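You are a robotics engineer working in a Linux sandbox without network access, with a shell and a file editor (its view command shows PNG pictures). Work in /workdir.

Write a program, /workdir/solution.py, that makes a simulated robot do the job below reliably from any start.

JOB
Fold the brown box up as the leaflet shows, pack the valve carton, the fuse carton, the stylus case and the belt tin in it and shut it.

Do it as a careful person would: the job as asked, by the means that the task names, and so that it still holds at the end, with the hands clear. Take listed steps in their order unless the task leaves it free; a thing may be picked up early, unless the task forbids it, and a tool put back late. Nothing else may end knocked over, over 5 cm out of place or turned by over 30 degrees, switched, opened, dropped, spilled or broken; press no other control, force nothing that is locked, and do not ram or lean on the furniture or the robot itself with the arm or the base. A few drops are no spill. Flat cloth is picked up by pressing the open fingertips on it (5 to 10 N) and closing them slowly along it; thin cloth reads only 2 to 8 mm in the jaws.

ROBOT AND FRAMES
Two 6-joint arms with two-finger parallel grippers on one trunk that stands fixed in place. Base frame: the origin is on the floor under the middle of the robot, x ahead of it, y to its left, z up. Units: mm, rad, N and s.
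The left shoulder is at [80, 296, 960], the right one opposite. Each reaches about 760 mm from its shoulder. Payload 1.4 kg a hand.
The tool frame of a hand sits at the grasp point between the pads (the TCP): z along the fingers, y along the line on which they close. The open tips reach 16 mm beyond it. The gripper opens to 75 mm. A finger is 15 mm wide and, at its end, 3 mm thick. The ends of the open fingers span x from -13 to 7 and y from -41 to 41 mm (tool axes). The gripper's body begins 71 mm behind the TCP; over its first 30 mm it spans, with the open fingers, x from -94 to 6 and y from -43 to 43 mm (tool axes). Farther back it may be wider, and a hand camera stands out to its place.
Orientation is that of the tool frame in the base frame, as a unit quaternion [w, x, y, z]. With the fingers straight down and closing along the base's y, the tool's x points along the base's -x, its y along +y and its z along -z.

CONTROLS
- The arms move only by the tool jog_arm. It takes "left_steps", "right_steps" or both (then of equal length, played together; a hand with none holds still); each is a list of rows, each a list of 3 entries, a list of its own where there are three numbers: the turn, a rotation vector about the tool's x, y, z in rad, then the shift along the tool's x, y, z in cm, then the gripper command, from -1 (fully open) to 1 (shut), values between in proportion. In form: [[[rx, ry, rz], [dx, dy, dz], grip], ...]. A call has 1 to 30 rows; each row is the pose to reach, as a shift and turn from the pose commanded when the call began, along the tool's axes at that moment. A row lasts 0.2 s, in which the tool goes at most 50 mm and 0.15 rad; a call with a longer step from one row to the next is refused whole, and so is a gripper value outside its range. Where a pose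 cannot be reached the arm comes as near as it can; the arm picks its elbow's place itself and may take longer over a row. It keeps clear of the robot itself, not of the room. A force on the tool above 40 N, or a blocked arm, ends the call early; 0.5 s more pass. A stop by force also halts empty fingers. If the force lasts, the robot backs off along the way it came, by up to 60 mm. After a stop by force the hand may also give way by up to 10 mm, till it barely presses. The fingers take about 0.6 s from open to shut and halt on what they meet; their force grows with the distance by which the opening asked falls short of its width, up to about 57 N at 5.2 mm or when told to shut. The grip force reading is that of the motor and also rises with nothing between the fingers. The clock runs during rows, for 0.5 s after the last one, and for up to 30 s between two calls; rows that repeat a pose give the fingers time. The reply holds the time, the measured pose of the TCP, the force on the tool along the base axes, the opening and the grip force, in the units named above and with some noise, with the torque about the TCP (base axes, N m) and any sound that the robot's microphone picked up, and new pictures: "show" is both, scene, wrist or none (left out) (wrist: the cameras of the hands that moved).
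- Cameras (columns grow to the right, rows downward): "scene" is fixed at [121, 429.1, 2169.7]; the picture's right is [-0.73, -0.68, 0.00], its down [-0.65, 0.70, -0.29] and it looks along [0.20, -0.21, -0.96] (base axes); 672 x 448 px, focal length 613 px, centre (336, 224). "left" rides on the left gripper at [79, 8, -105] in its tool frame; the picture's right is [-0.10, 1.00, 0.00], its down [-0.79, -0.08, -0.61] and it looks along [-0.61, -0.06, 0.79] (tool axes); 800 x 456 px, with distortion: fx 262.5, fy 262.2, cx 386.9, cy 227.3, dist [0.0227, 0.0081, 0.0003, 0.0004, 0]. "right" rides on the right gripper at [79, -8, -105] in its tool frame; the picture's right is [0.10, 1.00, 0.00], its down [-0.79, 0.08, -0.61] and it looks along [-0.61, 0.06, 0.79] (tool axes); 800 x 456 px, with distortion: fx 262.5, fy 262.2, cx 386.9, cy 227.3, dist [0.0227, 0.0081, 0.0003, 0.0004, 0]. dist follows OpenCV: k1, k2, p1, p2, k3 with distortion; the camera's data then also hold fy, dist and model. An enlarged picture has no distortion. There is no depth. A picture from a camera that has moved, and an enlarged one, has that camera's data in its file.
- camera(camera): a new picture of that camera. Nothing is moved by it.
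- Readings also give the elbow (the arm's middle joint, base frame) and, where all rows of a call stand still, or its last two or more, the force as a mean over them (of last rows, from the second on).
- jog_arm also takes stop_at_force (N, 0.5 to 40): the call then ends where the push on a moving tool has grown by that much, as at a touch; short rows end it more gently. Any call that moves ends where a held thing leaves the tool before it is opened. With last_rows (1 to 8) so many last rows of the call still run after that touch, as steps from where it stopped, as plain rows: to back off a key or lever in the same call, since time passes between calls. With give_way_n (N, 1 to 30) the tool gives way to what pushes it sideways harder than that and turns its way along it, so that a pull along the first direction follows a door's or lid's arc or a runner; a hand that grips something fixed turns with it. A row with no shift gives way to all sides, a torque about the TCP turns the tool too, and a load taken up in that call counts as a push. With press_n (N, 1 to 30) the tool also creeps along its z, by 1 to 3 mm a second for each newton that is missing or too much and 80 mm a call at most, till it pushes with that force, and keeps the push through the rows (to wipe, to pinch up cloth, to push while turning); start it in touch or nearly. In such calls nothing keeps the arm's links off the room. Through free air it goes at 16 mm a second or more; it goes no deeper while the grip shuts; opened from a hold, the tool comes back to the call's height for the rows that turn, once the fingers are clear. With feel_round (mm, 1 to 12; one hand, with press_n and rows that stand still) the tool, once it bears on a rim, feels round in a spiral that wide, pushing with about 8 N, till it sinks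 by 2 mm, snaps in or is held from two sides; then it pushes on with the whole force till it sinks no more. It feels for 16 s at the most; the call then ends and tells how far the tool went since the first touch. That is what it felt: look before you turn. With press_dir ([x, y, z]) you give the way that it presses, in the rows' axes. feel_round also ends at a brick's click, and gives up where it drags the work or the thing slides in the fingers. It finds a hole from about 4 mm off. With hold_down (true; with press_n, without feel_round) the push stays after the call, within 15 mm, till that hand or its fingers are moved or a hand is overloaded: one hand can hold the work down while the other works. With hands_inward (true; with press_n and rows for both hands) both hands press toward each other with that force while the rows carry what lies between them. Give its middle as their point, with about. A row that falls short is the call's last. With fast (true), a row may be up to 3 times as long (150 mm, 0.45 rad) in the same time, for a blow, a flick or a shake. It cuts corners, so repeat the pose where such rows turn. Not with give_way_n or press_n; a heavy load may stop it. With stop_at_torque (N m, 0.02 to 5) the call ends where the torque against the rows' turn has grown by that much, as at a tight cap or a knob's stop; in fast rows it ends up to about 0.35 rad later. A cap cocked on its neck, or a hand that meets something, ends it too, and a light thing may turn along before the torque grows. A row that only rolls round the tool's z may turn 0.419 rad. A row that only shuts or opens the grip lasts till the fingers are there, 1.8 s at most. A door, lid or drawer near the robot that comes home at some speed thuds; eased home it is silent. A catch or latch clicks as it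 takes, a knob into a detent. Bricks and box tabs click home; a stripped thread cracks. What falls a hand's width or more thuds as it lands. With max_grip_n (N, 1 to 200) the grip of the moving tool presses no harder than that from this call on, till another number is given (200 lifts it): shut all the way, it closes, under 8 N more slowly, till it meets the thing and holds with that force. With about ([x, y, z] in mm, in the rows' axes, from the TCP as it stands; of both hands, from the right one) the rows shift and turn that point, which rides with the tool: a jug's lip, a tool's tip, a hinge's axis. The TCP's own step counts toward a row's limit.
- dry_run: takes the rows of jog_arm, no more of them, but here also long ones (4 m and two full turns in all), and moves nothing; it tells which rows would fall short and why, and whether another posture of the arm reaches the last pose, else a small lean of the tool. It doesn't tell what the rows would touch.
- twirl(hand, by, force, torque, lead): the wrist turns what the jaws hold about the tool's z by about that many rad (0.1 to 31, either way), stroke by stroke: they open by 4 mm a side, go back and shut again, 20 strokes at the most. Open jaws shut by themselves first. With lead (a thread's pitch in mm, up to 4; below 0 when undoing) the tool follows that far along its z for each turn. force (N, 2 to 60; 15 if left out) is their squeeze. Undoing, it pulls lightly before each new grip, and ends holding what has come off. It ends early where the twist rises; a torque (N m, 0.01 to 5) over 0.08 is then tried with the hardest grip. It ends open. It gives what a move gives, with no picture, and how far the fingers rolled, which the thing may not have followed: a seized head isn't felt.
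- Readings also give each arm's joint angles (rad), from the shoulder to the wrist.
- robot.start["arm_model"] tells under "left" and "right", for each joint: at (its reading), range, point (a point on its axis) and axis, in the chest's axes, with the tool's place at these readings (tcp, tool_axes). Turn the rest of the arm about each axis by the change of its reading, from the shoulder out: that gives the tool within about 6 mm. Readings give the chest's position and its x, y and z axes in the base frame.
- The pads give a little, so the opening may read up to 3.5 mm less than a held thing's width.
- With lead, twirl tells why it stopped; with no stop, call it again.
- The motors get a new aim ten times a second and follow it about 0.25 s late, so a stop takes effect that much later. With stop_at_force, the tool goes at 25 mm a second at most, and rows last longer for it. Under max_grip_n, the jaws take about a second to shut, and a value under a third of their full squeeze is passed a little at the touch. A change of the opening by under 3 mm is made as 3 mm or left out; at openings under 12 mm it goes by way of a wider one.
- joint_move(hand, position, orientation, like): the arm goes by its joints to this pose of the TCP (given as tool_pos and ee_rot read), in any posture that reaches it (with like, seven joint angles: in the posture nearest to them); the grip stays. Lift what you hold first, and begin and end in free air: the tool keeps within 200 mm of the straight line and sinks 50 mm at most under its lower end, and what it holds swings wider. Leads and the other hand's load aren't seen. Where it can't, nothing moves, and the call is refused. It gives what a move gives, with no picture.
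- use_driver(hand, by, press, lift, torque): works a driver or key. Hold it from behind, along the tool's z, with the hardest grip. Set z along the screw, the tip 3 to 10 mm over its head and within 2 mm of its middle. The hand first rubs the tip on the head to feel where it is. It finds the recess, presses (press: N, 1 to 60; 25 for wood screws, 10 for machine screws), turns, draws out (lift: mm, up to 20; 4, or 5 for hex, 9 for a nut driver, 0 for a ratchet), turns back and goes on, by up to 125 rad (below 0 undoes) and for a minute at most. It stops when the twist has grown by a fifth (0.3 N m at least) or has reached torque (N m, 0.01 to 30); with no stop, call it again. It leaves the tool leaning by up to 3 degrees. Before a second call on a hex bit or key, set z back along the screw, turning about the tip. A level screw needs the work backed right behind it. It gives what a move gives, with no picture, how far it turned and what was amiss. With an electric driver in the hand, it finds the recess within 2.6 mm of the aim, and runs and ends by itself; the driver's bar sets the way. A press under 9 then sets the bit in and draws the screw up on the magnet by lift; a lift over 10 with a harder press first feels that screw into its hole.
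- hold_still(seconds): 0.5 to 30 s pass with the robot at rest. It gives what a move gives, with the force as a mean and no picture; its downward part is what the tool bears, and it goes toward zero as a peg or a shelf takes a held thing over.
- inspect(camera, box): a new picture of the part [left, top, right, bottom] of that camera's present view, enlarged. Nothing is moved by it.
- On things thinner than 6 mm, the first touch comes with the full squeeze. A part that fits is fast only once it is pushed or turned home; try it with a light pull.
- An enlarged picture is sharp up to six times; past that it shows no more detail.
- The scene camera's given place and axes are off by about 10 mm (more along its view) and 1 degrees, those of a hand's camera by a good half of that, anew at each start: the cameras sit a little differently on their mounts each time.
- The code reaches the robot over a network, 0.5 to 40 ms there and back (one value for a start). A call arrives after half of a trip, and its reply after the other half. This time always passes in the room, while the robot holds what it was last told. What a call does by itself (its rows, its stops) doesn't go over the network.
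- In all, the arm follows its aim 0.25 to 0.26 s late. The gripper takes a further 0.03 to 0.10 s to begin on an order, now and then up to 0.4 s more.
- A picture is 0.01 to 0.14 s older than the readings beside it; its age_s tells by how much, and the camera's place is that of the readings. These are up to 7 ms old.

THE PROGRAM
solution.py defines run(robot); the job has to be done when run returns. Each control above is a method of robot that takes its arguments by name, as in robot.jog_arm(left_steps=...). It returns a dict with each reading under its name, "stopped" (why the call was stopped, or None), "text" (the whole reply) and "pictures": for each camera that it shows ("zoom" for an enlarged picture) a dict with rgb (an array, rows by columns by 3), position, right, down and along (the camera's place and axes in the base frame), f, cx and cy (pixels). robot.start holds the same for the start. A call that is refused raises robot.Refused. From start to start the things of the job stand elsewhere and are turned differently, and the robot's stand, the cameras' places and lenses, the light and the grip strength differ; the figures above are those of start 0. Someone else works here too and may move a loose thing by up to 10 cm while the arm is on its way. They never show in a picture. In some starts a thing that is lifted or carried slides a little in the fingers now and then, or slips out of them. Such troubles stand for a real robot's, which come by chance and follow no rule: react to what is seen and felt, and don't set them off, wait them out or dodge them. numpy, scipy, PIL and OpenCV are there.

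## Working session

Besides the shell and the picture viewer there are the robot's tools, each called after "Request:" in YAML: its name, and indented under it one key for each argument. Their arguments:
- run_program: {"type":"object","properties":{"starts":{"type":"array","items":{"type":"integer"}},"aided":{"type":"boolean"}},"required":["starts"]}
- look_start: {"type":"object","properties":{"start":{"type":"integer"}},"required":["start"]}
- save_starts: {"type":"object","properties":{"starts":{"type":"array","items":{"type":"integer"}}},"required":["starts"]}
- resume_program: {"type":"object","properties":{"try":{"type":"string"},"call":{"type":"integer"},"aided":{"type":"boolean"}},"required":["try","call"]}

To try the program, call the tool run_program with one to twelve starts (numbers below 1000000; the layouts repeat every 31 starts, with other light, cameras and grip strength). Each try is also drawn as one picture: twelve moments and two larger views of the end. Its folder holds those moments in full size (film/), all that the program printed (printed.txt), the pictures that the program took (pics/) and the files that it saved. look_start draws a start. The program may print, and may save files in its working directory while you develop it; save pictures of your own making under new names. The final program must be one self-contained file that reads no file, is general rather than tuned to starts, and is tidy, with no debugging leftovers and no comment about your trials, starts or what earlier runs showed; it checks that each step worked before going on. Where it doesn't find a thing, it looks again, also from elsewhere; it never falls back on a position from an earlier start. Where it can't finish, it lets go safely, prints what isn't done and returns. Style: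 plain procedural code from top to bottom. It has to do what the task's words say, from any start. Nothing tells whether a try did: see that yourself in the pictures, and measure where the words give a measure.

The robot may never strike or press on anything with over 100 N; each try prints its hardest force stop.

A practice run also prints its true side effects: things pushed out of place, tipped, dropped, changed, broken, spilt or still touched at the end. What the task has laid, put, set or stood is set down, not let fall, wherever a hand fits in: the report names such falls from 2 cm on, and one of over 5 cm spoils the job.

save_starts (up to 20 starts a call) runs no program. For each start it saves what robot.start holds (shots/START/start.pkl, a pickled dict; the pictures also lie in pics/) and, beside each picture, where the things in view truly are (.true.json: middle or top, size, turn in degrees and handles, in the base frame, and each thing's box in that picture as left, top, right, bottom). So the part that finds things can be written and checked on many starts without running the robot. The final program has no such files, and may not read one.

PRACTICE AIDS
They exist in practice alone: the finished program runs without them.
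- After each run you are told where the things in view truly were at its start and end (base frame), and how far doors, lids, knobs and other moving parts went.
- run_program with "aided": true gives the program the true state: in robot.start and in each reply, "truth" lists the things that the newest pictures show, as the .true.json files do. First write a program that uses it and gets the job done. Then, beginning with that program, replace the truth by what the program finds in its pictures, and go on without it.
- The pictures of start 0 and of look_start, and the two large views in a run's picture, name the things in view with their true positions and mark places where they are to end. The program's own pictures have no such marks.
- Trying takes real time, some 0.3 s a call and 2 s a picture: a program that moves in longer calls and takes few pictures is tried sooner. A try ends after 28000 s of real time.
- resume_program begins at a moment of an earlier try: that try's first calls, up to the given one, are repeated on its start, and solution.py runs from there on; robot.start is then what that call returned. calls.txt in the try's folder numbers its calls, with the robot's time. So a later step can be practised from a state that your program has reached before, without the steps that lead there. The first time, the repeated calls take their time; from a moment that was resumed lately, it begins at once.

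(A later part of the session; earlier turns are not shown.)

```bash
cd /workdir; cat src/e_plan.py; cat src/z_run.py; ps aux | grep t_plan | head -3
```

```text
# ---------------------------------------------------------------- keeping track of the box, and placing it for a step

PLACES = np.mgrid[250:581:12, -20:421:12, -80:61:7].reshape(3, -1).T.astype(float)
BALANCE = [(-22, 25), (22, 25), (-22, 85), (22, 85)]
AMPLE = 26.0


def box_corners():
    frames = panel_frames(S.angles)
    return np.vstack([moved(frame, np.c_[panel.outline, np.full(len(panel.outline), HALF_CARD)])
                      for frame, panel in zip(frames, PANELS.values())])


def clear_height():
    return max(95, box_corners()[:, 2].max() + 45)


def match_box(view, given, doubtful, reach, swing, step):
    """The fit of the box to a view, after a search for its pose and for the angles of the doubtful panels."""
    box, angles = search_pose(view, S.box, given, reach, swing, step), dict(given)
    slack = {name: 10 if name in doubtful else 4 for name in angles if name in doubtful or angles[name] > 3}
    box = fit_box(view, box, angles, {}, [10, 10, 3, 0.5, 0.5, 3], (8, 5)).box
    for name, (low, high) in doubtful.items():
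        angles[name] = search_angle(view, box, angles, name, low, high)
    fit = fit_box(view, box, angles, slack, [10, 10, 3, 0.5, 0.5, 3], (7, 5, 4, 3, 3))
    fit.angles = {name: fit.angles[name] if fit.doubt.get(name, 9) < 3 else given[name] for name in given}
    fit.unsure = {name: span for name, span in doubtful.items() if fit.doubt[name] >= 3}
    return fit


def see_box(view, guesses):
    """The best fit of the box to a view, whose pose and angles are then taken on; None if none is good."""
    for search in ((16, 4, 4), (130, 40, 8)):
        fits = [match_box(view, {**S.angles, **angles}, ranges, *search) for angles, ranges in guesses]
        fit = max(fits, key=lambda fit: fit.match * fit.support ** 0.15)
        if fit.match > 0.5 and fit.support > (20 if fit.match > 0.75 else 35) and fit.place_doubt < 1.8:
            S.box, S.angles = on_table(*planar(fit.box)), fit.angles
            return fit
    return None


def look(focus=(0, 20), doubtful=None, guesses=None):
    """Finds the box's pose and its panels' angles anew, with the left hand's camera.

    doubtful gives a range for each angle that may have changed much. guesses, where the box may be in one of several
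    states, gives for each its angles and its doubtful ones.
    """
    guesses, placed = guesses or [({}, doubtful or {})], False
    park('right')
    for roll, extra in ((0, 0), (65, 20), (-65, 20), (0, 90), (40, 100)):
        T = viewpoint('left', moved(S.box, [*focus, 0]), roll, height=max(160, clear_height() + 10) + extra)
        if T is None:
            continue
        travel('left', T, OPEN, frame=WORLD)
        fit = see_box(view_of(snapshot('left')), guesses)
        if fit:
            guesses, placed = [({}, fit.unsure)], True
            if not fit.unsure:
                return
    if not placed:
        raise Setback('the box was not made out')


def room_round(T, gap, held=None):
    """How far a hand at T, in the box frame, keeps from the edges of all panels but a held one and what that carries."""
    frames = panel_frames(S.angles)[EDGES.panel]
    points = moved(inverse(T), np.einsum('nij,nj->ni', frames[:, :3, :3], EDGES.point) + frames[:, :3, 3])
    points = points[~CARRIES[NAMES.index(held)][EDGES.panel]] if held else points
    return min((points @ planes[:, :3].T + planes[:, 3]).max(1).min() for planes in (ConvexHull(part).equations for part in hand_parts(gap)))


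def clearance(points):
    """How far points keep from the board, the things on it, the leaflet and the robot's stand."""
    cells, height = map_cell(points), points[..., 2] - TABLE
    board = lookup(S.from_board, cells)
    return np.min([np.maximum(board - 3, 3 * (height - 13)), np.maximum(board + 22, 3 * (height - 32)),
                   lookup(S.from_leaflet, cells) - 12, np.maximum(points[..., 0] - 172, height - 140)], 0).min(-1)


def placed_at(boxes, points):
    return np.asarray(points, float) @ np.swapaxes(boxes[:, :3, :3], 1, 2) + boxes[:, None, :3, 3]


def footing(boxes, rests):
    """How far within the table's edges these points of the box are."""
    points = placed_at(boxes, [(x, y, 0) for x, y in rests])
    return np.minimum(points[..., 0] - S.near_edge, S.left_edge - points[..., 1]).min(-1) - 6


def leeway(boxes, hand, point):
    """The margin that a waypoint has at each of these poses of the box, of reach and of clearance, in mm."""
    T = boxes @ point.pose
    corners = np.vstack(hand_parts(point.gap or 0)[:3] + [CAMERA])
    return np.minimum(200 * (joints_for(hand, T)[1] - 0.02), clearance(placed_at(T, corners)))


def plan(left=(), right=(), rests=(), worth=0, **choices):
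    """What a step asks of the box's place: the hands' waypoints, and the points that must lie on the table."""
    return SimpleNamespace(ways=[('left', point) for point in left] + [('right', point) for point in right],
                           rests=BALANCE + list(rests), worth=worth, **choices)


def margins(places, wish):
    boxes = on_table(*places.T)
    margin = np.minimum(footing(boxes, wish.rests), AMPLE)
    alive = np.flatnonzero(margin > -15)
    margin[alive] = np.minimum(margin[alive], clearance(placed_at(boxes[alive], box_corners())) + 4)
    for hand, point in wish.ways:
        alive = alive[margin[alive] > -15]
        margin[alive] = np.minimum(margin[alive], leeway(boxes[alive], hand, point))
    return margin


def best_place(wishes, turnable):
    """The wish and the place for the box that leave the widest margin for the shortest way."""
    here = planar(S.box)
    far, twist = np.hypot(*(PLACES - here)[:, :2].T), abs(PLACES[:, 2] - here[2])
    keep = turnable | (twist < 3.6 + 0.08 * far)
    places, cost = PLACES[keep], (far / 30 + twist / 10 + abs(PLACES[:, 2] + 10) / 8)[keep]
    corners = box_corners()
    tightest = min(3, clearance(placed_at(S.box[None], corners))[0] - 1)
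    best = (-np.inf, None, None, None)
    for wish in wishes:
        if wish.worth + AMPLE > best[0]:
            margin = margins(places, wish)
            score = np.where(margin > -15, margin - cost + wish.worth, -np.inf)
            for index in np.argsort(-score)[:200]:
                on_the_way = on_table(*(here + np.outer([0.2, 0.4, 0.6, 0.8], places[index] - here)).T)
                if score[index] > best[0] and clearance(placed_at(on_the_way, corners)).min() > tightest:
                    best = (score[index], wish, places[index], margin[index])
    return best[1:]


def stations_to(place, share, stride):
    """The box's poses on that share of the way to a place."""
    here = planar(S.box)
    goal = here + share * (place - here)
    count = 1 + int(max(np.hypot(*(goal - here)[:2]) / stride, abs(goal - here)[2] / (stride / 4.5)))
    return on_table(*np.linspace(here, goal, count + 1).T)


def slide_to(place, T, share):
    """With the left hand holding the box at T, takes the box that share of the way to a place."""
    stations = stations_to(place, share, 18)
    move('left', [way(box @ T) for box in [*stations, stations[-1]]], frame=WORLD)
    S.box = stations[-1]


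def drag_to(place, T, share):
    """With the left hand's fingertips pressed on the flat box at T, drags it that share of the way to a place."""
    stations = inverse(S.box) @ stations_to(place, share, 30)
    travel('left', backed_out(T, 42), OPEN)
    move('left', [way(raised(T, 6), stride=10), way(T, rows=2), way(T, force=-8 * Z, rows=4)])
    follow('left', [(way(box @ T, force=-8 * Z), unit(stations[-1][:3, 3])) for box in stations[1:]], 4, 10)
    move('left', [way(stations[-1] @ T, rows=4), way(raised(stations[-1] @ T, 30))])
    S.box = S.box @ stations[-1]


def reachable_share(hand, place, points):
    """How much of the way to a place the hand can follow the box, and its least margin on that stretch."""
    here, shares = planar(S.box), np.linspace(0, 1, 11)
    boxes = on_table(*(here + np.outer(shares, place - here)).T)
    margin = np.minimum.accumulate(np.min([leeway(boxes, hand, point) for point in points], 0))
    return (shares[margin > 0][-1], margin[margin > 0][-1]) if margin[0] > 0 else (0, 0)


def side_grip(name, angle, y=0, camera_side=90, slant=0):
    """A side between the fingers, when it stands at this angle."""
    side = PANELS[name]
    return turn(side.axis, angle - 90, side.crease) @ slanted(hand_pose([side.crease[0], y, 23], camera_side), slant)


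def take_hold(hand, T, gap, least, most, what):
    travel(hand, backed_out(T, 42), gap)
    move(hand, [way(T, stride=12), way(T)])
    clamp(hand, least, most, what)
    if squeeze(hand) < 20:
        set_jaws(hand, opening(hand) + 10, 2)
        clamp(hand, least, most, what)


def leave_hold(hand, gap, length=45):
    let_go(hand, gap)
    move(hand, [way(backed_out(aim(hand), length), stride=15)])


def move_box(place):
    """Takes the box to a place or toward it: by a side that is up, or else by pressing on its floor."""
    park('right')
    sides = [name for name in ('left side', 'right side') if S.angles[name] > 55]
    grips = [(side_grip(name, S.angles[name], y, side, slant), 32, name) for slant in (0, 20, -15) for name in sides
             for side, y in ((90, -15), (270, 0))]
    if not S.packed:
        grips += [(hand_pose([0, 10, 2.8], 180, lean, 180) @ turn(Z, roll), OPEN, None) for lean in (0, 15, 30) for roll in (0, 90)]
    best = (0, -np.inf)
    for rank, (T, gap, side) in enumerate(grips):
        if min(room_round(backed_out(T, back), gap, side) for back in (0, 42)) > 4:
            share, margin = reachable_share('left', place, [way(T, gap), way(backed_out(T, 45), gap)])
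            best = max(best, (share * (1 if side else 0.6), min(margin, AMPLE) - rank, share, T, side), key=lambda option: option[:2])
    if best[0] == 0:
        raise Setback('the box is out of reach')
    share, T, side = best[2:]
    if side:
        take_hold('left', T, 32, 1, 5, side)
        slide_to(place, T, share)
        leave_hold('left', 30)
    else:
        drag_to(place, T, share)


def arrange(wishes, focus=(0, 20), held=None):
    """Gets the box to a place where one of the wishes can be met, and gives that wish; held is a waypoint that holds it."""
    enough = 14
    for _ in range(4):
        here = [margins(planar(S.box)[None], wish)[0] for wish in wishes]
        chosen = max(range(len(wishes)), key=lambda k: here[k] + wishes[k].worth * (here[k] > 4) - 99 * (here[k] <= 4))
        if here[chosen] + wishes[chosen].worth >= enough:
            return wishes[chosen]
        wish, place, margin = best_place(wishes, held is not None or S.angles['left side'] > 55)
        if wish is None or margin + wish.worth < here[chosen] + wishes[chosen].worth + 5:
            break
        if (abs(place - planar(S.box)) < [8, 8, 3]).all():
            break
        enough = min(8, margin / 2) + wish.worth
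        if held:
            slide_to(place, held.pose, reachable_share('left', place, [held])[0])
        else:
            move_box(place)
            look(focus=focus)
    if here[chosen] < -6:
        raise Setback('there is no room for the next step')
    return wishes[chosen]


# ---------------------------------------------------------------- the job

def begin(robot):
    S.robot, S.reading, S.heard, S.adrift, S.carrying = robot, robot.start, '', set(), None
    S.errors = {hand: np.zeros(15) for hand in HANDS}
    S.first_joints = {hand: read_joints(hand) for hand in HANDS}
    S.command, S.joints, S.aim, S.lag = {}, {}, {}, {}
    for hand in HANDS:
        take_over(hand, OPEN)
    S.angles, S.farthest, S.places, S.packed = dict(FLAT), 520, {}, {}


def get_clear():
    """Lets go of whatever the hands hold or press on, and takes them out of the way."""
    try:
        if S.carrying is not None and opening('right') > 15:
            carry_to(S.carrying, 80)
            set_down(S.carrying)
    except Setback as setback:
        print(f'While putting a thing back: {setback}')
    S.carrying = None
    for hand in ('right', 'left'):
        for length in (50, 25, 10):
            try:
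                move(hand, [way(S.aim[hand].pose, min(OPEN, opening(hand) + 22), rows=4)], frame=WORLD)
                move(hand, [way(eased(hand, backed_out(S.aim[hand].pose, length)), stride=15)], frame=WORLD)
                park(hand)
                break
            except Setback as setback:
                print(f'While getting clear: {setback}')


def look_after_setback(step, *arguments):
    """Looks at the box with an open mind about the panels that the step was moving."""
    if step is roll_front_wall:
        look_at_front_wall()
    elif step is shut_lid:
        look_at_lid()
    elif step is not survey:
        moving = {fold_ears: EARS, raise_front_wall: ['front wall'], raise_back_wall: ['back wall', 'lid']}.get(step, arguments)
        look(doubtful={name: (0, 100) for name in moving if name in PANELS})


def attempt(what, step, *arguments):
    """Tries a step until it reports that it is done; after a setback the hands get clear and the box is looked at anew."""
    shaken = False
    for _ in range(6):
        try:
            if shaken:
                look_after_setback(step, *arguments)
            shaken = False
            if step(*arguments):
                return True
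        except Setback as setback:
            print(f'While trying to {what}: {setback}')
            get_clear()
            shaken = True
    return False


def run(robot):
    begin(robot)
    steps = [('find the box and measure the arms', survey),
             ('fold the left side up', fold_flap, 'left side'),
             ('fold the right side up', fold_flap, 'right side'),
             ('fold the ears in', fold_ears),
             ('raise the front wall', raise_front_wall),
             ('roll the front wall over the ears', roll_front_wall),
             ('lock the tabs', lock_tabs),
             ('fold the left wing', flatten_wing, 'left lid wing'),
             ('fold the right wing', flatten_wing, 'right lid wing'),
             ("fold the lid's flap", fold_flap, 'lid flap'),
             ('raise the back wall', raise_back_wall),
             *[(f'pack the {name}', pack, name) for name in THINGS],
             ('shut the lid', shut_lid)]
    for index, (what, step, *arguments) in enumerate(steps):
        if not attempt(what, step, *arguments):
            get_clear()
            print('Not done: ' + '; '.join(what for what, *_ in steps[index:]) + '.')
            return
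    for hand in HANDS:
        park(hand)


agent     9670  0.0  0.0   4320  2652 ?        S    10:45   0:00 grep t_plan
```

```bash
cd /workdir; cat src/f_fold.py
```

```text
# ---------------------------------------------------------------- sides, wings and the lid's flap

# For each flap: a point on its crease, its length, the angle to fold it to, how often, and the least rest wanted.
FLAPS = {'left side': ((-96.5, 0), 48, 138, 3, 71), 'right side': ((96.5, 0), 48, 138, 3, 71),
         'left lid wing': ((-92.2, 193), 41, 128, 1, 55), 'right lid wing': ((92.2, 193), 41, 128, 1, 55),
         'lid flap': ((-10, 246), 39.6, 110, 1, 44)}
RAISED, SQUARE = 22, 88


def flap(name, side):
    """A flap as the left hand works on it, with its camera to one side or the other along the crease."""
    crease, length, top, times, rest = FLAPS[name]
    out = PANELS[name].out
    return SimpleNamespace(name=name, crease=np.r_[crease, 0], length=length, top=top, times=times, rest=rest, out=out,
                           outward=heading(out), camera_side=out + 90 * side, side=side)


def on_base(f, depth):
    """A point of the panel that carries the flap, that far from the crease."""
    return (f.crease - depth * f.outward)[:2]


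def near_flap(f):
    return 0.5 * f.crease[:2] + [0, 0.25 * f.crease[1]]


def pinned(f, depth, lean, gap, press=0, push=0, height=2.8, asked=None, share=1.0, **pace):
    """The inner fingertip on the base, depth from the crease, and the hand leaning over the base."""
    middle = f.crease + f.outward * (gap / 2 * cos(lean) - depth) + Z * (height + gap / 2 * sin(lean))
    return way(hand_pose(middle, f.camera_side, lean, f.out + 180), gap if asked is None else asked,
               -press * Z - push * f.outward, [0, -f.side * gap / 2 * share, 0], **pace)


def pinned_to(f, depth, out, height, press, **options):
    """As pinned, with the outer fingertip that far out from the crease and that high."""
    return pinned(f, depth, atan2(height - 2.8, out + depth), min(OPEN, np.hypot(out + depth, height - 2.8)), press, **options)


def land(f, depth, lean, press, share):
    move('left', [pinned(f, depth, lean, OPEN, height=8, stride=12), pinned(f, depth, lean, OPEN, height=6, rows=2),
                  pinned(f, depth, lean, OPEN, 0, height=2, rows=2), pinned(f, depth, lean, OPEN, 3, 0, 2, share=share, rows=2),
                  pinned(f, depth, lean, OPEN, press, share=share, rows=4)])


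def gap_at_edge(f, depth, angle, lean):
    """The opening at a lean, when the flap's edge, met at angle, stays on the same spot of the outer finger."""
    spot = (depth + f.length * cos(angle)) * sin(2.5) + f.length * sin(angle) * cos(2.5)
    now = lean + np.degrees(np.arcsin(min(1, (spot + depth * sin(lean)) / f.length)))
    return depth * cos(lean) + f.length * cos(now - lean), now


def pry(f, depth, angle, tilt, press):
    """With the base pinned, the outer finger catches the flap's edge and the hand tilts; gives the likely rest."""
    closed = dict(press=press, push=3, asked=0)
    gap = gap_at_edge(f, depth, angle, -2.5)[0]
    move('left', [pinned(f, depth, -2.5, gap, share=0.5, rows=rows, **closed) for rows in (1, 4)], grip=12)
    move('left', [pinned(f, depth, lean, gap_at_edge(f, depth, angle, lean)[0], **closed) for lean, in ramp(6, (-2.5, tilt))], grip=12)
    move('left', [pinned(f, depth, tilt - 5, OPEN, 10, rows=2), pinned(f, depth, -2.5, OPEN, 6, share=0.5, rows=4)])
    return 0.57 * (gap_at_edge(f, depth, angle, tilt)[1] - 9)


def by_faces(f, angle, radius):
    """The flap, standing at angle, between the fingers, whose tips are radius from the crease."""
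    tips = f.crease + HALF_CARD * Z + radius * (Z * sin(angle) + f.outward * cos(angle))
    return hand_pose(tips, f.camera_side, angle - 90, f.out + 180)


def scoop(f, angle, lean):
    """The waypoints that take the outer finger under the raised edge and shut the jaws, and the radius of the grip."""
    depth = min(18, (f.length * sin(angle) - 1.5) / cos(lean))
    up, across = f.outward * sin(lean) + Z * cos(lean), Z * sin(lean) - f.outward * cos(lean)

    def at(now, gap, off=ZERO):
        edge = f.crease + f.length * (f.outward * cos(now) + Z * sin(now))
        return hand_pose(edge - depth * up + across * gap / 2 + off, f.camera_side, lean, f.out)

    def needed(now):
        return (depth * cos(now + lean) + 2.8) / sin(now + lean)

    path = [way(at(angle, 60, 14 * f.outward + 35 * Z), 60), way(at(angle, 60, 14 * f.outward + 8 * Z), 60, stride=12),
            way(at(angle, 60, 10 * f.outward), 60, rows=2), way(at(angle, needed(angle) + 8), needed(angle) + 8, rows=6)]
    path += [way(at(now, needed(now)), needed(now) - 3 if needed(now) > 11 else 0) for now in np.linspace(angle, 90 - lean, 7)]
    return path + [way(by_faces(f, 90 - lean, f.length - depth), 0)], f.length - depth


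def raise_flap(name):
    """Pries a flat flap up until it stays high enough for a finger to get under it."""
    if S.angles[name] >= RAISED:
        return True
    depth = min(27, OPEN - FLAPS[name][1] - 7)
    wishes = [plan([pinned(f, depth, -2.5, OPEN), pinned(f, depth, 34, 45), pinned(f, depth, -2.5, OPEN, height=30)]
                   + scoop(f, 24, 15)[0][1::5], rests=[on_base(f, depth - 8), on_base(f, 60)], flap=f)
              for f in (flap(name, 1), flap(name, -1))]
    f = arrange(wishes, near_flap(wishes[0].flap)).flap
    park('right')
    travel('left', pinned(f, depth, -2.5, OPEN, height=30).pose, OPEN)
    angle = max(0, S.angles[name])
    for tilt in (18, 32) if angle < 8 else (35,):
        land(f, depth, -2.5, 19, 0.4)
        angle = pry(f, depth, angle, tilt, 19)
    move('left', [pinned(f, depth, -2.5, OPEN, height=4, rows=3), pinned(f, depth, -2.5, OPEN, height=45)])
    S.angles[name] = min(angle, 25)
    look(focus=near_flap(f), doubtful={name: (0, 60)})
    return S.angles[name] >= RAISED


def fold_flap(name):
    """Takes a raised flap by its faces and bends it well past upright, so that it stays up."""
    if S.angles[name] >= FLAPS[name][4]:
        return True
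    if not raise_flap(name):
        return False
    angle = S.angles[name]
    wishes = [plan(scoop(f, angle, min(lean, 88 - angle))[0][::2], rests=[on_base(f, 50)], worth=worth, flap=f, lean=min(lean, 88 - angle))
              for lean, worth in ((20, 0), (14, -8)) for f in (flap(name, 1), flap(name, -1))]
    chosen = arrange(wishes, near_flap(wishes[0].flap))
    f, (path, radius) = chosen.flap, scoop(chosen.flap, S.angles[name], chosen.lean)
    park('right')
    travel('left', path[0].pose, 60)
    move('left', path[1:])
    clamp('left', 1, 5, name)
    loose = 82 if f.times > 1 else 72
    move('left', [way(by_faces(f, loose, radius), rows=2)])
    S.angles[name] = loose
    arrange([plan([way(by_faces(f, now, reach), 30) for now, reach in ((f.top, radius), (110, radius), (loose, radius + 35))],
                  rests=[on_base(f, 110)])], held=way(by_faces(f, loose, radius), 0))
    for _ in range(f.times):
        move('left', [way(by_faces(f, now, radius)) for now in [*np.arange(loose + 3, f.top, 6.5), f.top, f.top]])
        move('left', [way(by_faces(f, now, radius)) for now in [*np.arange(f.top, loose, -6.5), loose]])
    leave_hold('left', 30, 35)
    S.angles[name] = f.rest + 6
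    look(focus=near_flap(f), doubtful={name: (15, 100)})
    return S.angles[name] >= f.rest


def flattening(f, angle, depth=46, press=19):
    """The waypoints along which the outer finger lays a wing flat on the lid, and those that let it up again."""
    down = []
    for now, lean in [(angle, 6)] + ramp(8, (angle, 120), (6, 31)):
        gap = depth * cos(lean) + f.length * cos(now - lean) if now - lean < 90 else depth * sin(now) / sin(now - lean)
        down.append(pinned(f, depth, lean, min(gap, OPEN), press, 4))
    down += [pinned_to(f, depth, 25 * cos(now) + 1.4 * sin(now), 1.4 + 25 * sin(now) - 1.4 * cos(now), press, push=4) for now in (130, 140, 150)]
    down += [pinned_to(f, depth + 3, -26, 9, press, share=0), pinned_to(f, depth + 10, -27, 6, press, share=-0.5),
             pinned_to(f, depth + 10, -27, 4, press + 2, share=-1, rows=3)]
    up = [pinned_to(f, depth + 5, -26, 9, press, share=0)]
    up += [pinned_to(f, depth, out, height, 0.8 * press) for out, height in ((-22, 13), (-14, 21), (-4, 24), (8, 22))]
    return down, up + [pinned(f, depth, 8, 72, 0.6 * press, rows=3)]


def flatten_wing(name):
    """Creases a wing flat onto the lid; it then stands square by itself and goes into the box with the lid."""
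    if S.angles[name] >= SQUARE:
        return True
    if not fold_flap(name):
        return False
    wishes = [plan([pinned(f, 46, 6, OPEN, height=48)] + flattening(f, 65)[0][::4], rests=[on_base(f, 5), on_base(f, 70)], flap=f)
              for f in (flap(name, 1), flap(name, -1))]
    f = arrange(wishes, near_flap(wishes[0].flap)).flap
    angle = S.angles[name]
    first = min(46, 63 - f.length * cos(angle))
    park('right')
    travel('left', pinned(f, first, 6, OPEN, height=48).pose, OPEN)
    move('left', [pinned(f, first, 6, OPEN, height=9, stride=12), pinned(f, 46, 6, OPEN, height=8, rows=3)])
    for _ in range(3 if angle < 80 else 2):
        land(f, 46, 6, 19, 1)
        for path in flattening(f, angle):
            move('left', path)
        angle = max(angle, 85)
    move('left', [pinned(f, 46, 8, 72, rows=2), pinned(f, 46, 8, 72, height=55, stride=15)])
    S.angles[name] = 92
    look(focus=near_flap(f), doubtful={name: (50, 115)})
    return S.angles[name] >= SQUARE


# ---------------------------------------------------------------- the ears

EARS = {'left front ear': (-1, -1), 'right front ear': (1, -1), 'right back ear': (1, 1), 'left back ear': (-1, 1)}
EAR_TOP, EAR_REST = 140, 68


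def ear_grip(name, angle):
    """An ear, turned inward by angle, between the fingers, which come down along its side."""
    x_sign, y_sign = EARS[name]
    up, inward = np.array([x_sign * cos(84), 0, sin(84)]), np.array([-x_sign * sin(84), 0, cos(84)])
    along = y_sign * Y * cos(angle) + inward * sin(angle)
    tips = np.array([96.5 * x_sign, 65.8 * y_sign, HALF_CARD]) + 23 * up + (32 if x_sign < 0 else 42) * along
    return pose(np.c_[x_sign * along, np.cross(-up, x_sign * along), -up], tips)


def fold_ear(name):
    first = float(np.clip(S.angles[name], 0, 80))
    take_hold('left', ear_grip(name, first), 36, 1, 5, name)
    for start in (first, 80, 80):
        move('left', [way(ear_grip(name, angle)) for angle in [*np.arange(start + 6, EAR_TOP, 6), EAR_TOP, EAR_TOP]])
        move('left', [way(ear_grip(name, angle)) for angle in np.arange(EAR_TOP, 79, -6)])
    leave_hold('left', 30)
    S.angles[name] = 77


def fold_ears():
    """The right hand holds the blank down by its front end while the left one turns each ear inward."""
    open_ears = [name for name in EARS if S.angles[name] < EAR_REST]
    if not open_ears:
        return True
    paths = [way(backed_out(ear_grip(name, angle), back), 36) for name in open_ears for angle, back in ((0, 42), (0, 0), (70, 0), (EAR_TOP, 0))]
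    holds = [(hand_pose([0, -158, 3.5], 180, lean, -80), worth) for lean, worth in ((45, 0), (38, -10))]
    T = arrange([plan(paths, [way(T, 0), way(raised(T, 30), 0)], [(0, -158)], worth, hold=T) for T, worth in holds]).hold
    travel('left', eased('left', S.box @ hand_pose([-60, 70, 110], 180)), frame=WORLD)
    travel('right', raised(T, 30), 0)
    move('right', [way(raised(T, 8), stride=15), way(T, rows=3), way(T, force=-3 * Z, rows=2), way(T, force=-15 * Z, rows=3)])
    for name in open_ears:
        fold_ear(name)
    move('right', [way(T, rows=3), way(raised(T, 70))])
    look(doubtful={name: (0, 100) for name in open_ears})
    return all(S.angles[name] >= EAR_REST for name in EARS)


# ---------------------------------------------------------------- the front wall

def along_strip(angle):
    return np.array([0, -cos(angle), sin(angle)])


def off_strip(angle):
    return np.array([0, sin(angle), cos(angle)])


def straddle(middle, lean, slant):
    """The jaws along the box's y and the camera to the left; the hand leans backward by lean, and to the left by slant."""
    return slanted(hand_pose(middle, 180, lean, 90), slant)


def fingertip(tip, finger, lean, gap, slant, force=ZERO, **pace):
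    """A waypoint for one fingertip of the right hand: finger is 1 for the rear one and -1 for the front one."""
    T = straddle(np.asarray(tip, float), lean, slant)
    return way(shift(-finger * gap / 2 * T[:3, 1]) @ T, gap, force, [0, finger * gap / 2, 0], **pace)


def holding_side(angle=89, press=0, rows=1):
    """The left hand on the left side, leaning back out of the right hand's way."""
    return way(side_grip('left side', angle, 30, 90, 26), None, [0, -press / 6, -press], rows=rows)


def under_front_wall(angle, slant, force=0):
    tip = [5, -69, HALF_CARD] + 35 * along_strip(angle) - HALF_CARD * off_strip(angle)
    return fingertip(tip, -1, -46, OPEN, slant, force * off_strip(angle))


def raise_front_wall():
    """The left hand lifts the blank's front end, and a finger of the right hand goes under it and pushes it upright."""
    if S.angles['front wall'] >= 28:
        return True

    def entry(slant):
        return [fingertip([5, y, z], -1, -50, OPEN, slant, stride=9) for y, z in ((-192, 45), (-190, 18), (-172, 16), (-125, 6), (-103, 6))]

    tilted = turn(X, -5, 285 * Y) @ holding_side(68).pose
    slant = arrange([plan([holding_side(), way(backed_out(holding_side(78).pose, 42), 36), way(tilted)],
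                          entry(slant) + [under_front_wall(90, slant)], [(-70, 0), (0, -69), (0, 170)], worth, slant=slant)
                     for slant, worth in ((10, 0), (20, -8))], (0, -20)).slant
    take_hold('left', holding_side(S.angles['left side'] + 2).pose, 36, 1, 5, 'left side')
    path = entry(slant)
    travel('right', path[0].pose, OPEN)
    play([way(tilted, rows=5), way(tilted, rows=2)], [way(path[1].pose, at=path[1].at, rows=5)])
    move('right', path[2:])
    play([holding_side(rows=5), holding_side(press=18, rows=4)], [way(path[-1].pose, force=5 * Z, at=path[-1].at, rows=7)])
    follow('right', [(under_front_wall(angle, slant), off_strip(angle)) for angle in range(20, 91, 10)], 6, 14)
    move('right', [under_front_wall(angle, slant, force) for angle, force in ramp(5, (90, 45), (7, 0))]
         + [fingertip([5, y, z], -1, -48, OPEN, slant, stride=12) for y, z in ((-125, 17), (-185, 28), (-215, 60))])
    move('left', [holding_side(80, rows=4)])
    leave_hold('left', 30)
    S.angles['front wall'] = 38
    look(focus=(0, -30), doubtful={'front wall': (0, 70)})
    return S.angles['front wall'] >= 28


def on_inner_wall(front, top, inner, reach):
    """The point of the inner wall's outer face that lies reach from its crease."""
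    total = front + top + inner
    return ([5, -69, HALF_CARD] + 48 * along_strip(front) + 7 * along_strip(front + top) + reach * along_strip(total)
            - HALF_CARD * off_strip(total))


def rolling(first, slant):
    """The steps in which the rear finger stands the front wall up, bends its top over, and takes the inner wall down."""
    def step(tip, lean, gap, push):
        return fingertip(tip, 1, lean, gap, slant), off_strip(push)

    up = [step(on_inner_wall(front, bend, bend, 14), lean, gap, front + 2 * bend)
          for front, bend, lean, gap in ramp(6, (first, 90), (0, 5), (-50, -40), (10, 50))]
    over = [step(on_inner_wall(90, top, 8, 14), lean, 50, 96 + 0.8 * top) for top, lean in ramp(9, (5, 104), (-40, -15))]
    across = [step(on_inner_wall(90, 90, inner, reach), -15, 50, push) for inner, reach, push in ((5, 21, 145), (10, 28, 150), (25, 28, 190))]
    across += [step(on_inner_wall(90, 95, 35, 28), lean, gap, 200) for lean, gap in ramp(2, (-15, -5), (50, 37))]
    return up, over, across + [step([5, -34, height], -5, 37, 180) for height in (24, 18, 12, 6, 3)]


def look_at_front_wall():
    upright = ('left side', 'right side', 'left front ear', 'right front ear')
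    caught = {'front wall': 90, 'wall top': 81, 'inner wall': 98, **dict.fromkeys(upright, 90)}
    sprung = {'front wall': 50, 'wall top': 45, 'inner wall': 55, **dict.fromkeys(upright, 78)}
    ranges = {'front wall': (0, 70)}
    look(focus=(0, -20), guesses=[(caught, {}), (sprung, ranges), ({**sprung, 'wall top': 15, 'inner wall': 10}, ranges)])


def front_wall_is_rolled():
    return S.angles['front wall'] > 80 and S.angles['wall top'] + S.angles['inner wall'] > 165


def roll_front_wall():
    """Rolls the front wall's strip over the ears and squeezes the inner wall against them."""
    if front_wall_is_rolled():
        return True
    if not raise_front_wall():
        return False
    first = S.angles['front wall'] - 5

    def entry(slant):
        touch = on_inner_wall(first, S.angles['wall top'], S.angles['inner wall'], 14)
        return [fingertip(touch + off, 1, -50, 10, slant, stride=10) for off in ([0, -56, 25], [0, -48, -2], [0, -2, -2])]

    def squeezed(gap, slant, height=4):
        return straddle([5, gap / 2 - 70.4, height], -3, slant)

    slant = arrange([plan([holding_side(), way(backed_out(holding_side(78).pose, 42), 36)],
                          entry(slant) + [point for steps in rolling(first, slant) for point, _ in steps[::-4]] + [way(squeezed(25, slant, 60), 25)],
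                          [(-70, 0), (0, -69)], worth, slant=slant) for slant, worth in ((10, 0), (20, -8))], (0, -20)).slant
    take_hold('left', holding_side(S.angles['left side'] + 2).pose, 36, 1, 5, 'left side')
    move('left', [holding_side(rows=3), holding_side(press=18, rows=4)])
    path = entry(slant)
    travel('right', path[0].pose, 10)
    move('right', path[1:])
    up, over, down = rolling(first, slant)
    follow('right', up, 1, 8)
    follow('right', over, 6, 22)
    follow('right', down, 6, 16)
    S.heard = ''
    move('right', [way(squeezed(gap, slant), 0) for gap in (37, 30, 20, 10, 10, 10, 10)])
    move('right', [way(squeezed(10, slant, 10), 25, rows=3), way(squeezed(10, slant, 10), rows=2), way(squeezed(10, slant, 80), stride=15)])
    move('left', [holding_side(rows=2), holding_side(88, rows=2)])
    leave_hold('left', 30)
    look_at_front_wall()
    return front_wall_is_rolled()


def on_wall_top(x, press=0, lean=-56, **pace):
    """The right hand's shut fingers, leaning far forward, on the inner edge of the front wall's top."""
    return fingertip([x, -58.5, 50.5], 1, lean, 0, 0, [0, press / 7, -press], **pace)


def press_wall_top(places):
    lean = arrange([plan(right=[way(raised(on_wall_top(x, 0, lean).pose, up), 0) for x in places for up in (0, 25)],
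                         rests=[(x, -69) for x in places], worth=worth, lean=lean) for lean, worth in ((-56, 0), (-45, -5))]).lean
    park('left')
    travel('right', raised(on_wall_top(places[0], 0, lean).pose, 22), 0, 100)
    for x in places:
        T = on_wall_top(x, 0, lean).pose
        move('right', [way(raised(T, 12), stride=15), way(T, rows=3), on_wall_top(x, 23, lean, rows=8), on_wall_top(x, 23, lean, rows=3)])
        move('right', [way(T, rows=4), way(raised(T, 20), rows=2)])


def lock_tabs():
    """Presses the front wall's top down until both tabs have clicked into the floor."""
    for places in ([5], [-45, 45]):
        if S.heard.count('click') < 2:
            press_wall_top(places)
    return S.heard.count('click') >= 2


# ---------------------------------------------------------------- the back wall

def raise_back_wall():
    """Tips the tray onto its back wall and down again, which creases the back wall so that it stays up."""
    if S.angles['back wall'] >= 22:
        return True

    def tipped(angle, slant, press=0):
        T = turn(X, -angle, PANELS['back wall'].crease) @ straddle([0, -65.5, 26], 0, slant)
        return way(T, 0, -press * Z, moved(inverse(T), 112 * Y))

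    press_wall_top([5])
    slant = arrange([plan([tipped(angle, slant) for angle in (84, 0, 42)] + [way(backed_out(tipped(0, slant).pose, 42), 40)],
                          rests=[(-60, 69), (60, 69), (-60, 135), (60, 135)], worth=worth, slant=slant)
                     for slant, worth in ((20, 0), (8, -4), (30, -4))]).slant
    park('right')
    take_hold('left', tipped(0, slant).pose, 40, 6, 12, 'front wall')
    move('left', [tipped(angle, slant, min(12, angle)) for angle in [*range(4, 85, 4), 84]])
    move('left', [tipped(angle, slant, max(0, angle / 4 - 10)) for angle in [*range(84, -1, -6), 0, 0]])
    move('left', [way(tipped(0, slant).pose, force=-16 * Z, rows=3)])
    for lean in (5, 10, 15, 20):
        move('left', [way(turn(X, -lean, [0, -65.5, 30]) @ tipped(0, slant).pose, force=-16 * Z, rows=3)])
    move('left', [way(aim('left'), 24, rows=6)])
    leave_hold('left', 30)
    S.angles.update({'back wall': 33, 'lid': 17})
    look(doubtful={'back wall': (0, 60), 'lid': (0, 40)})
    press_wall_top([5])
    return S.angles['back wall'] >= 22
```

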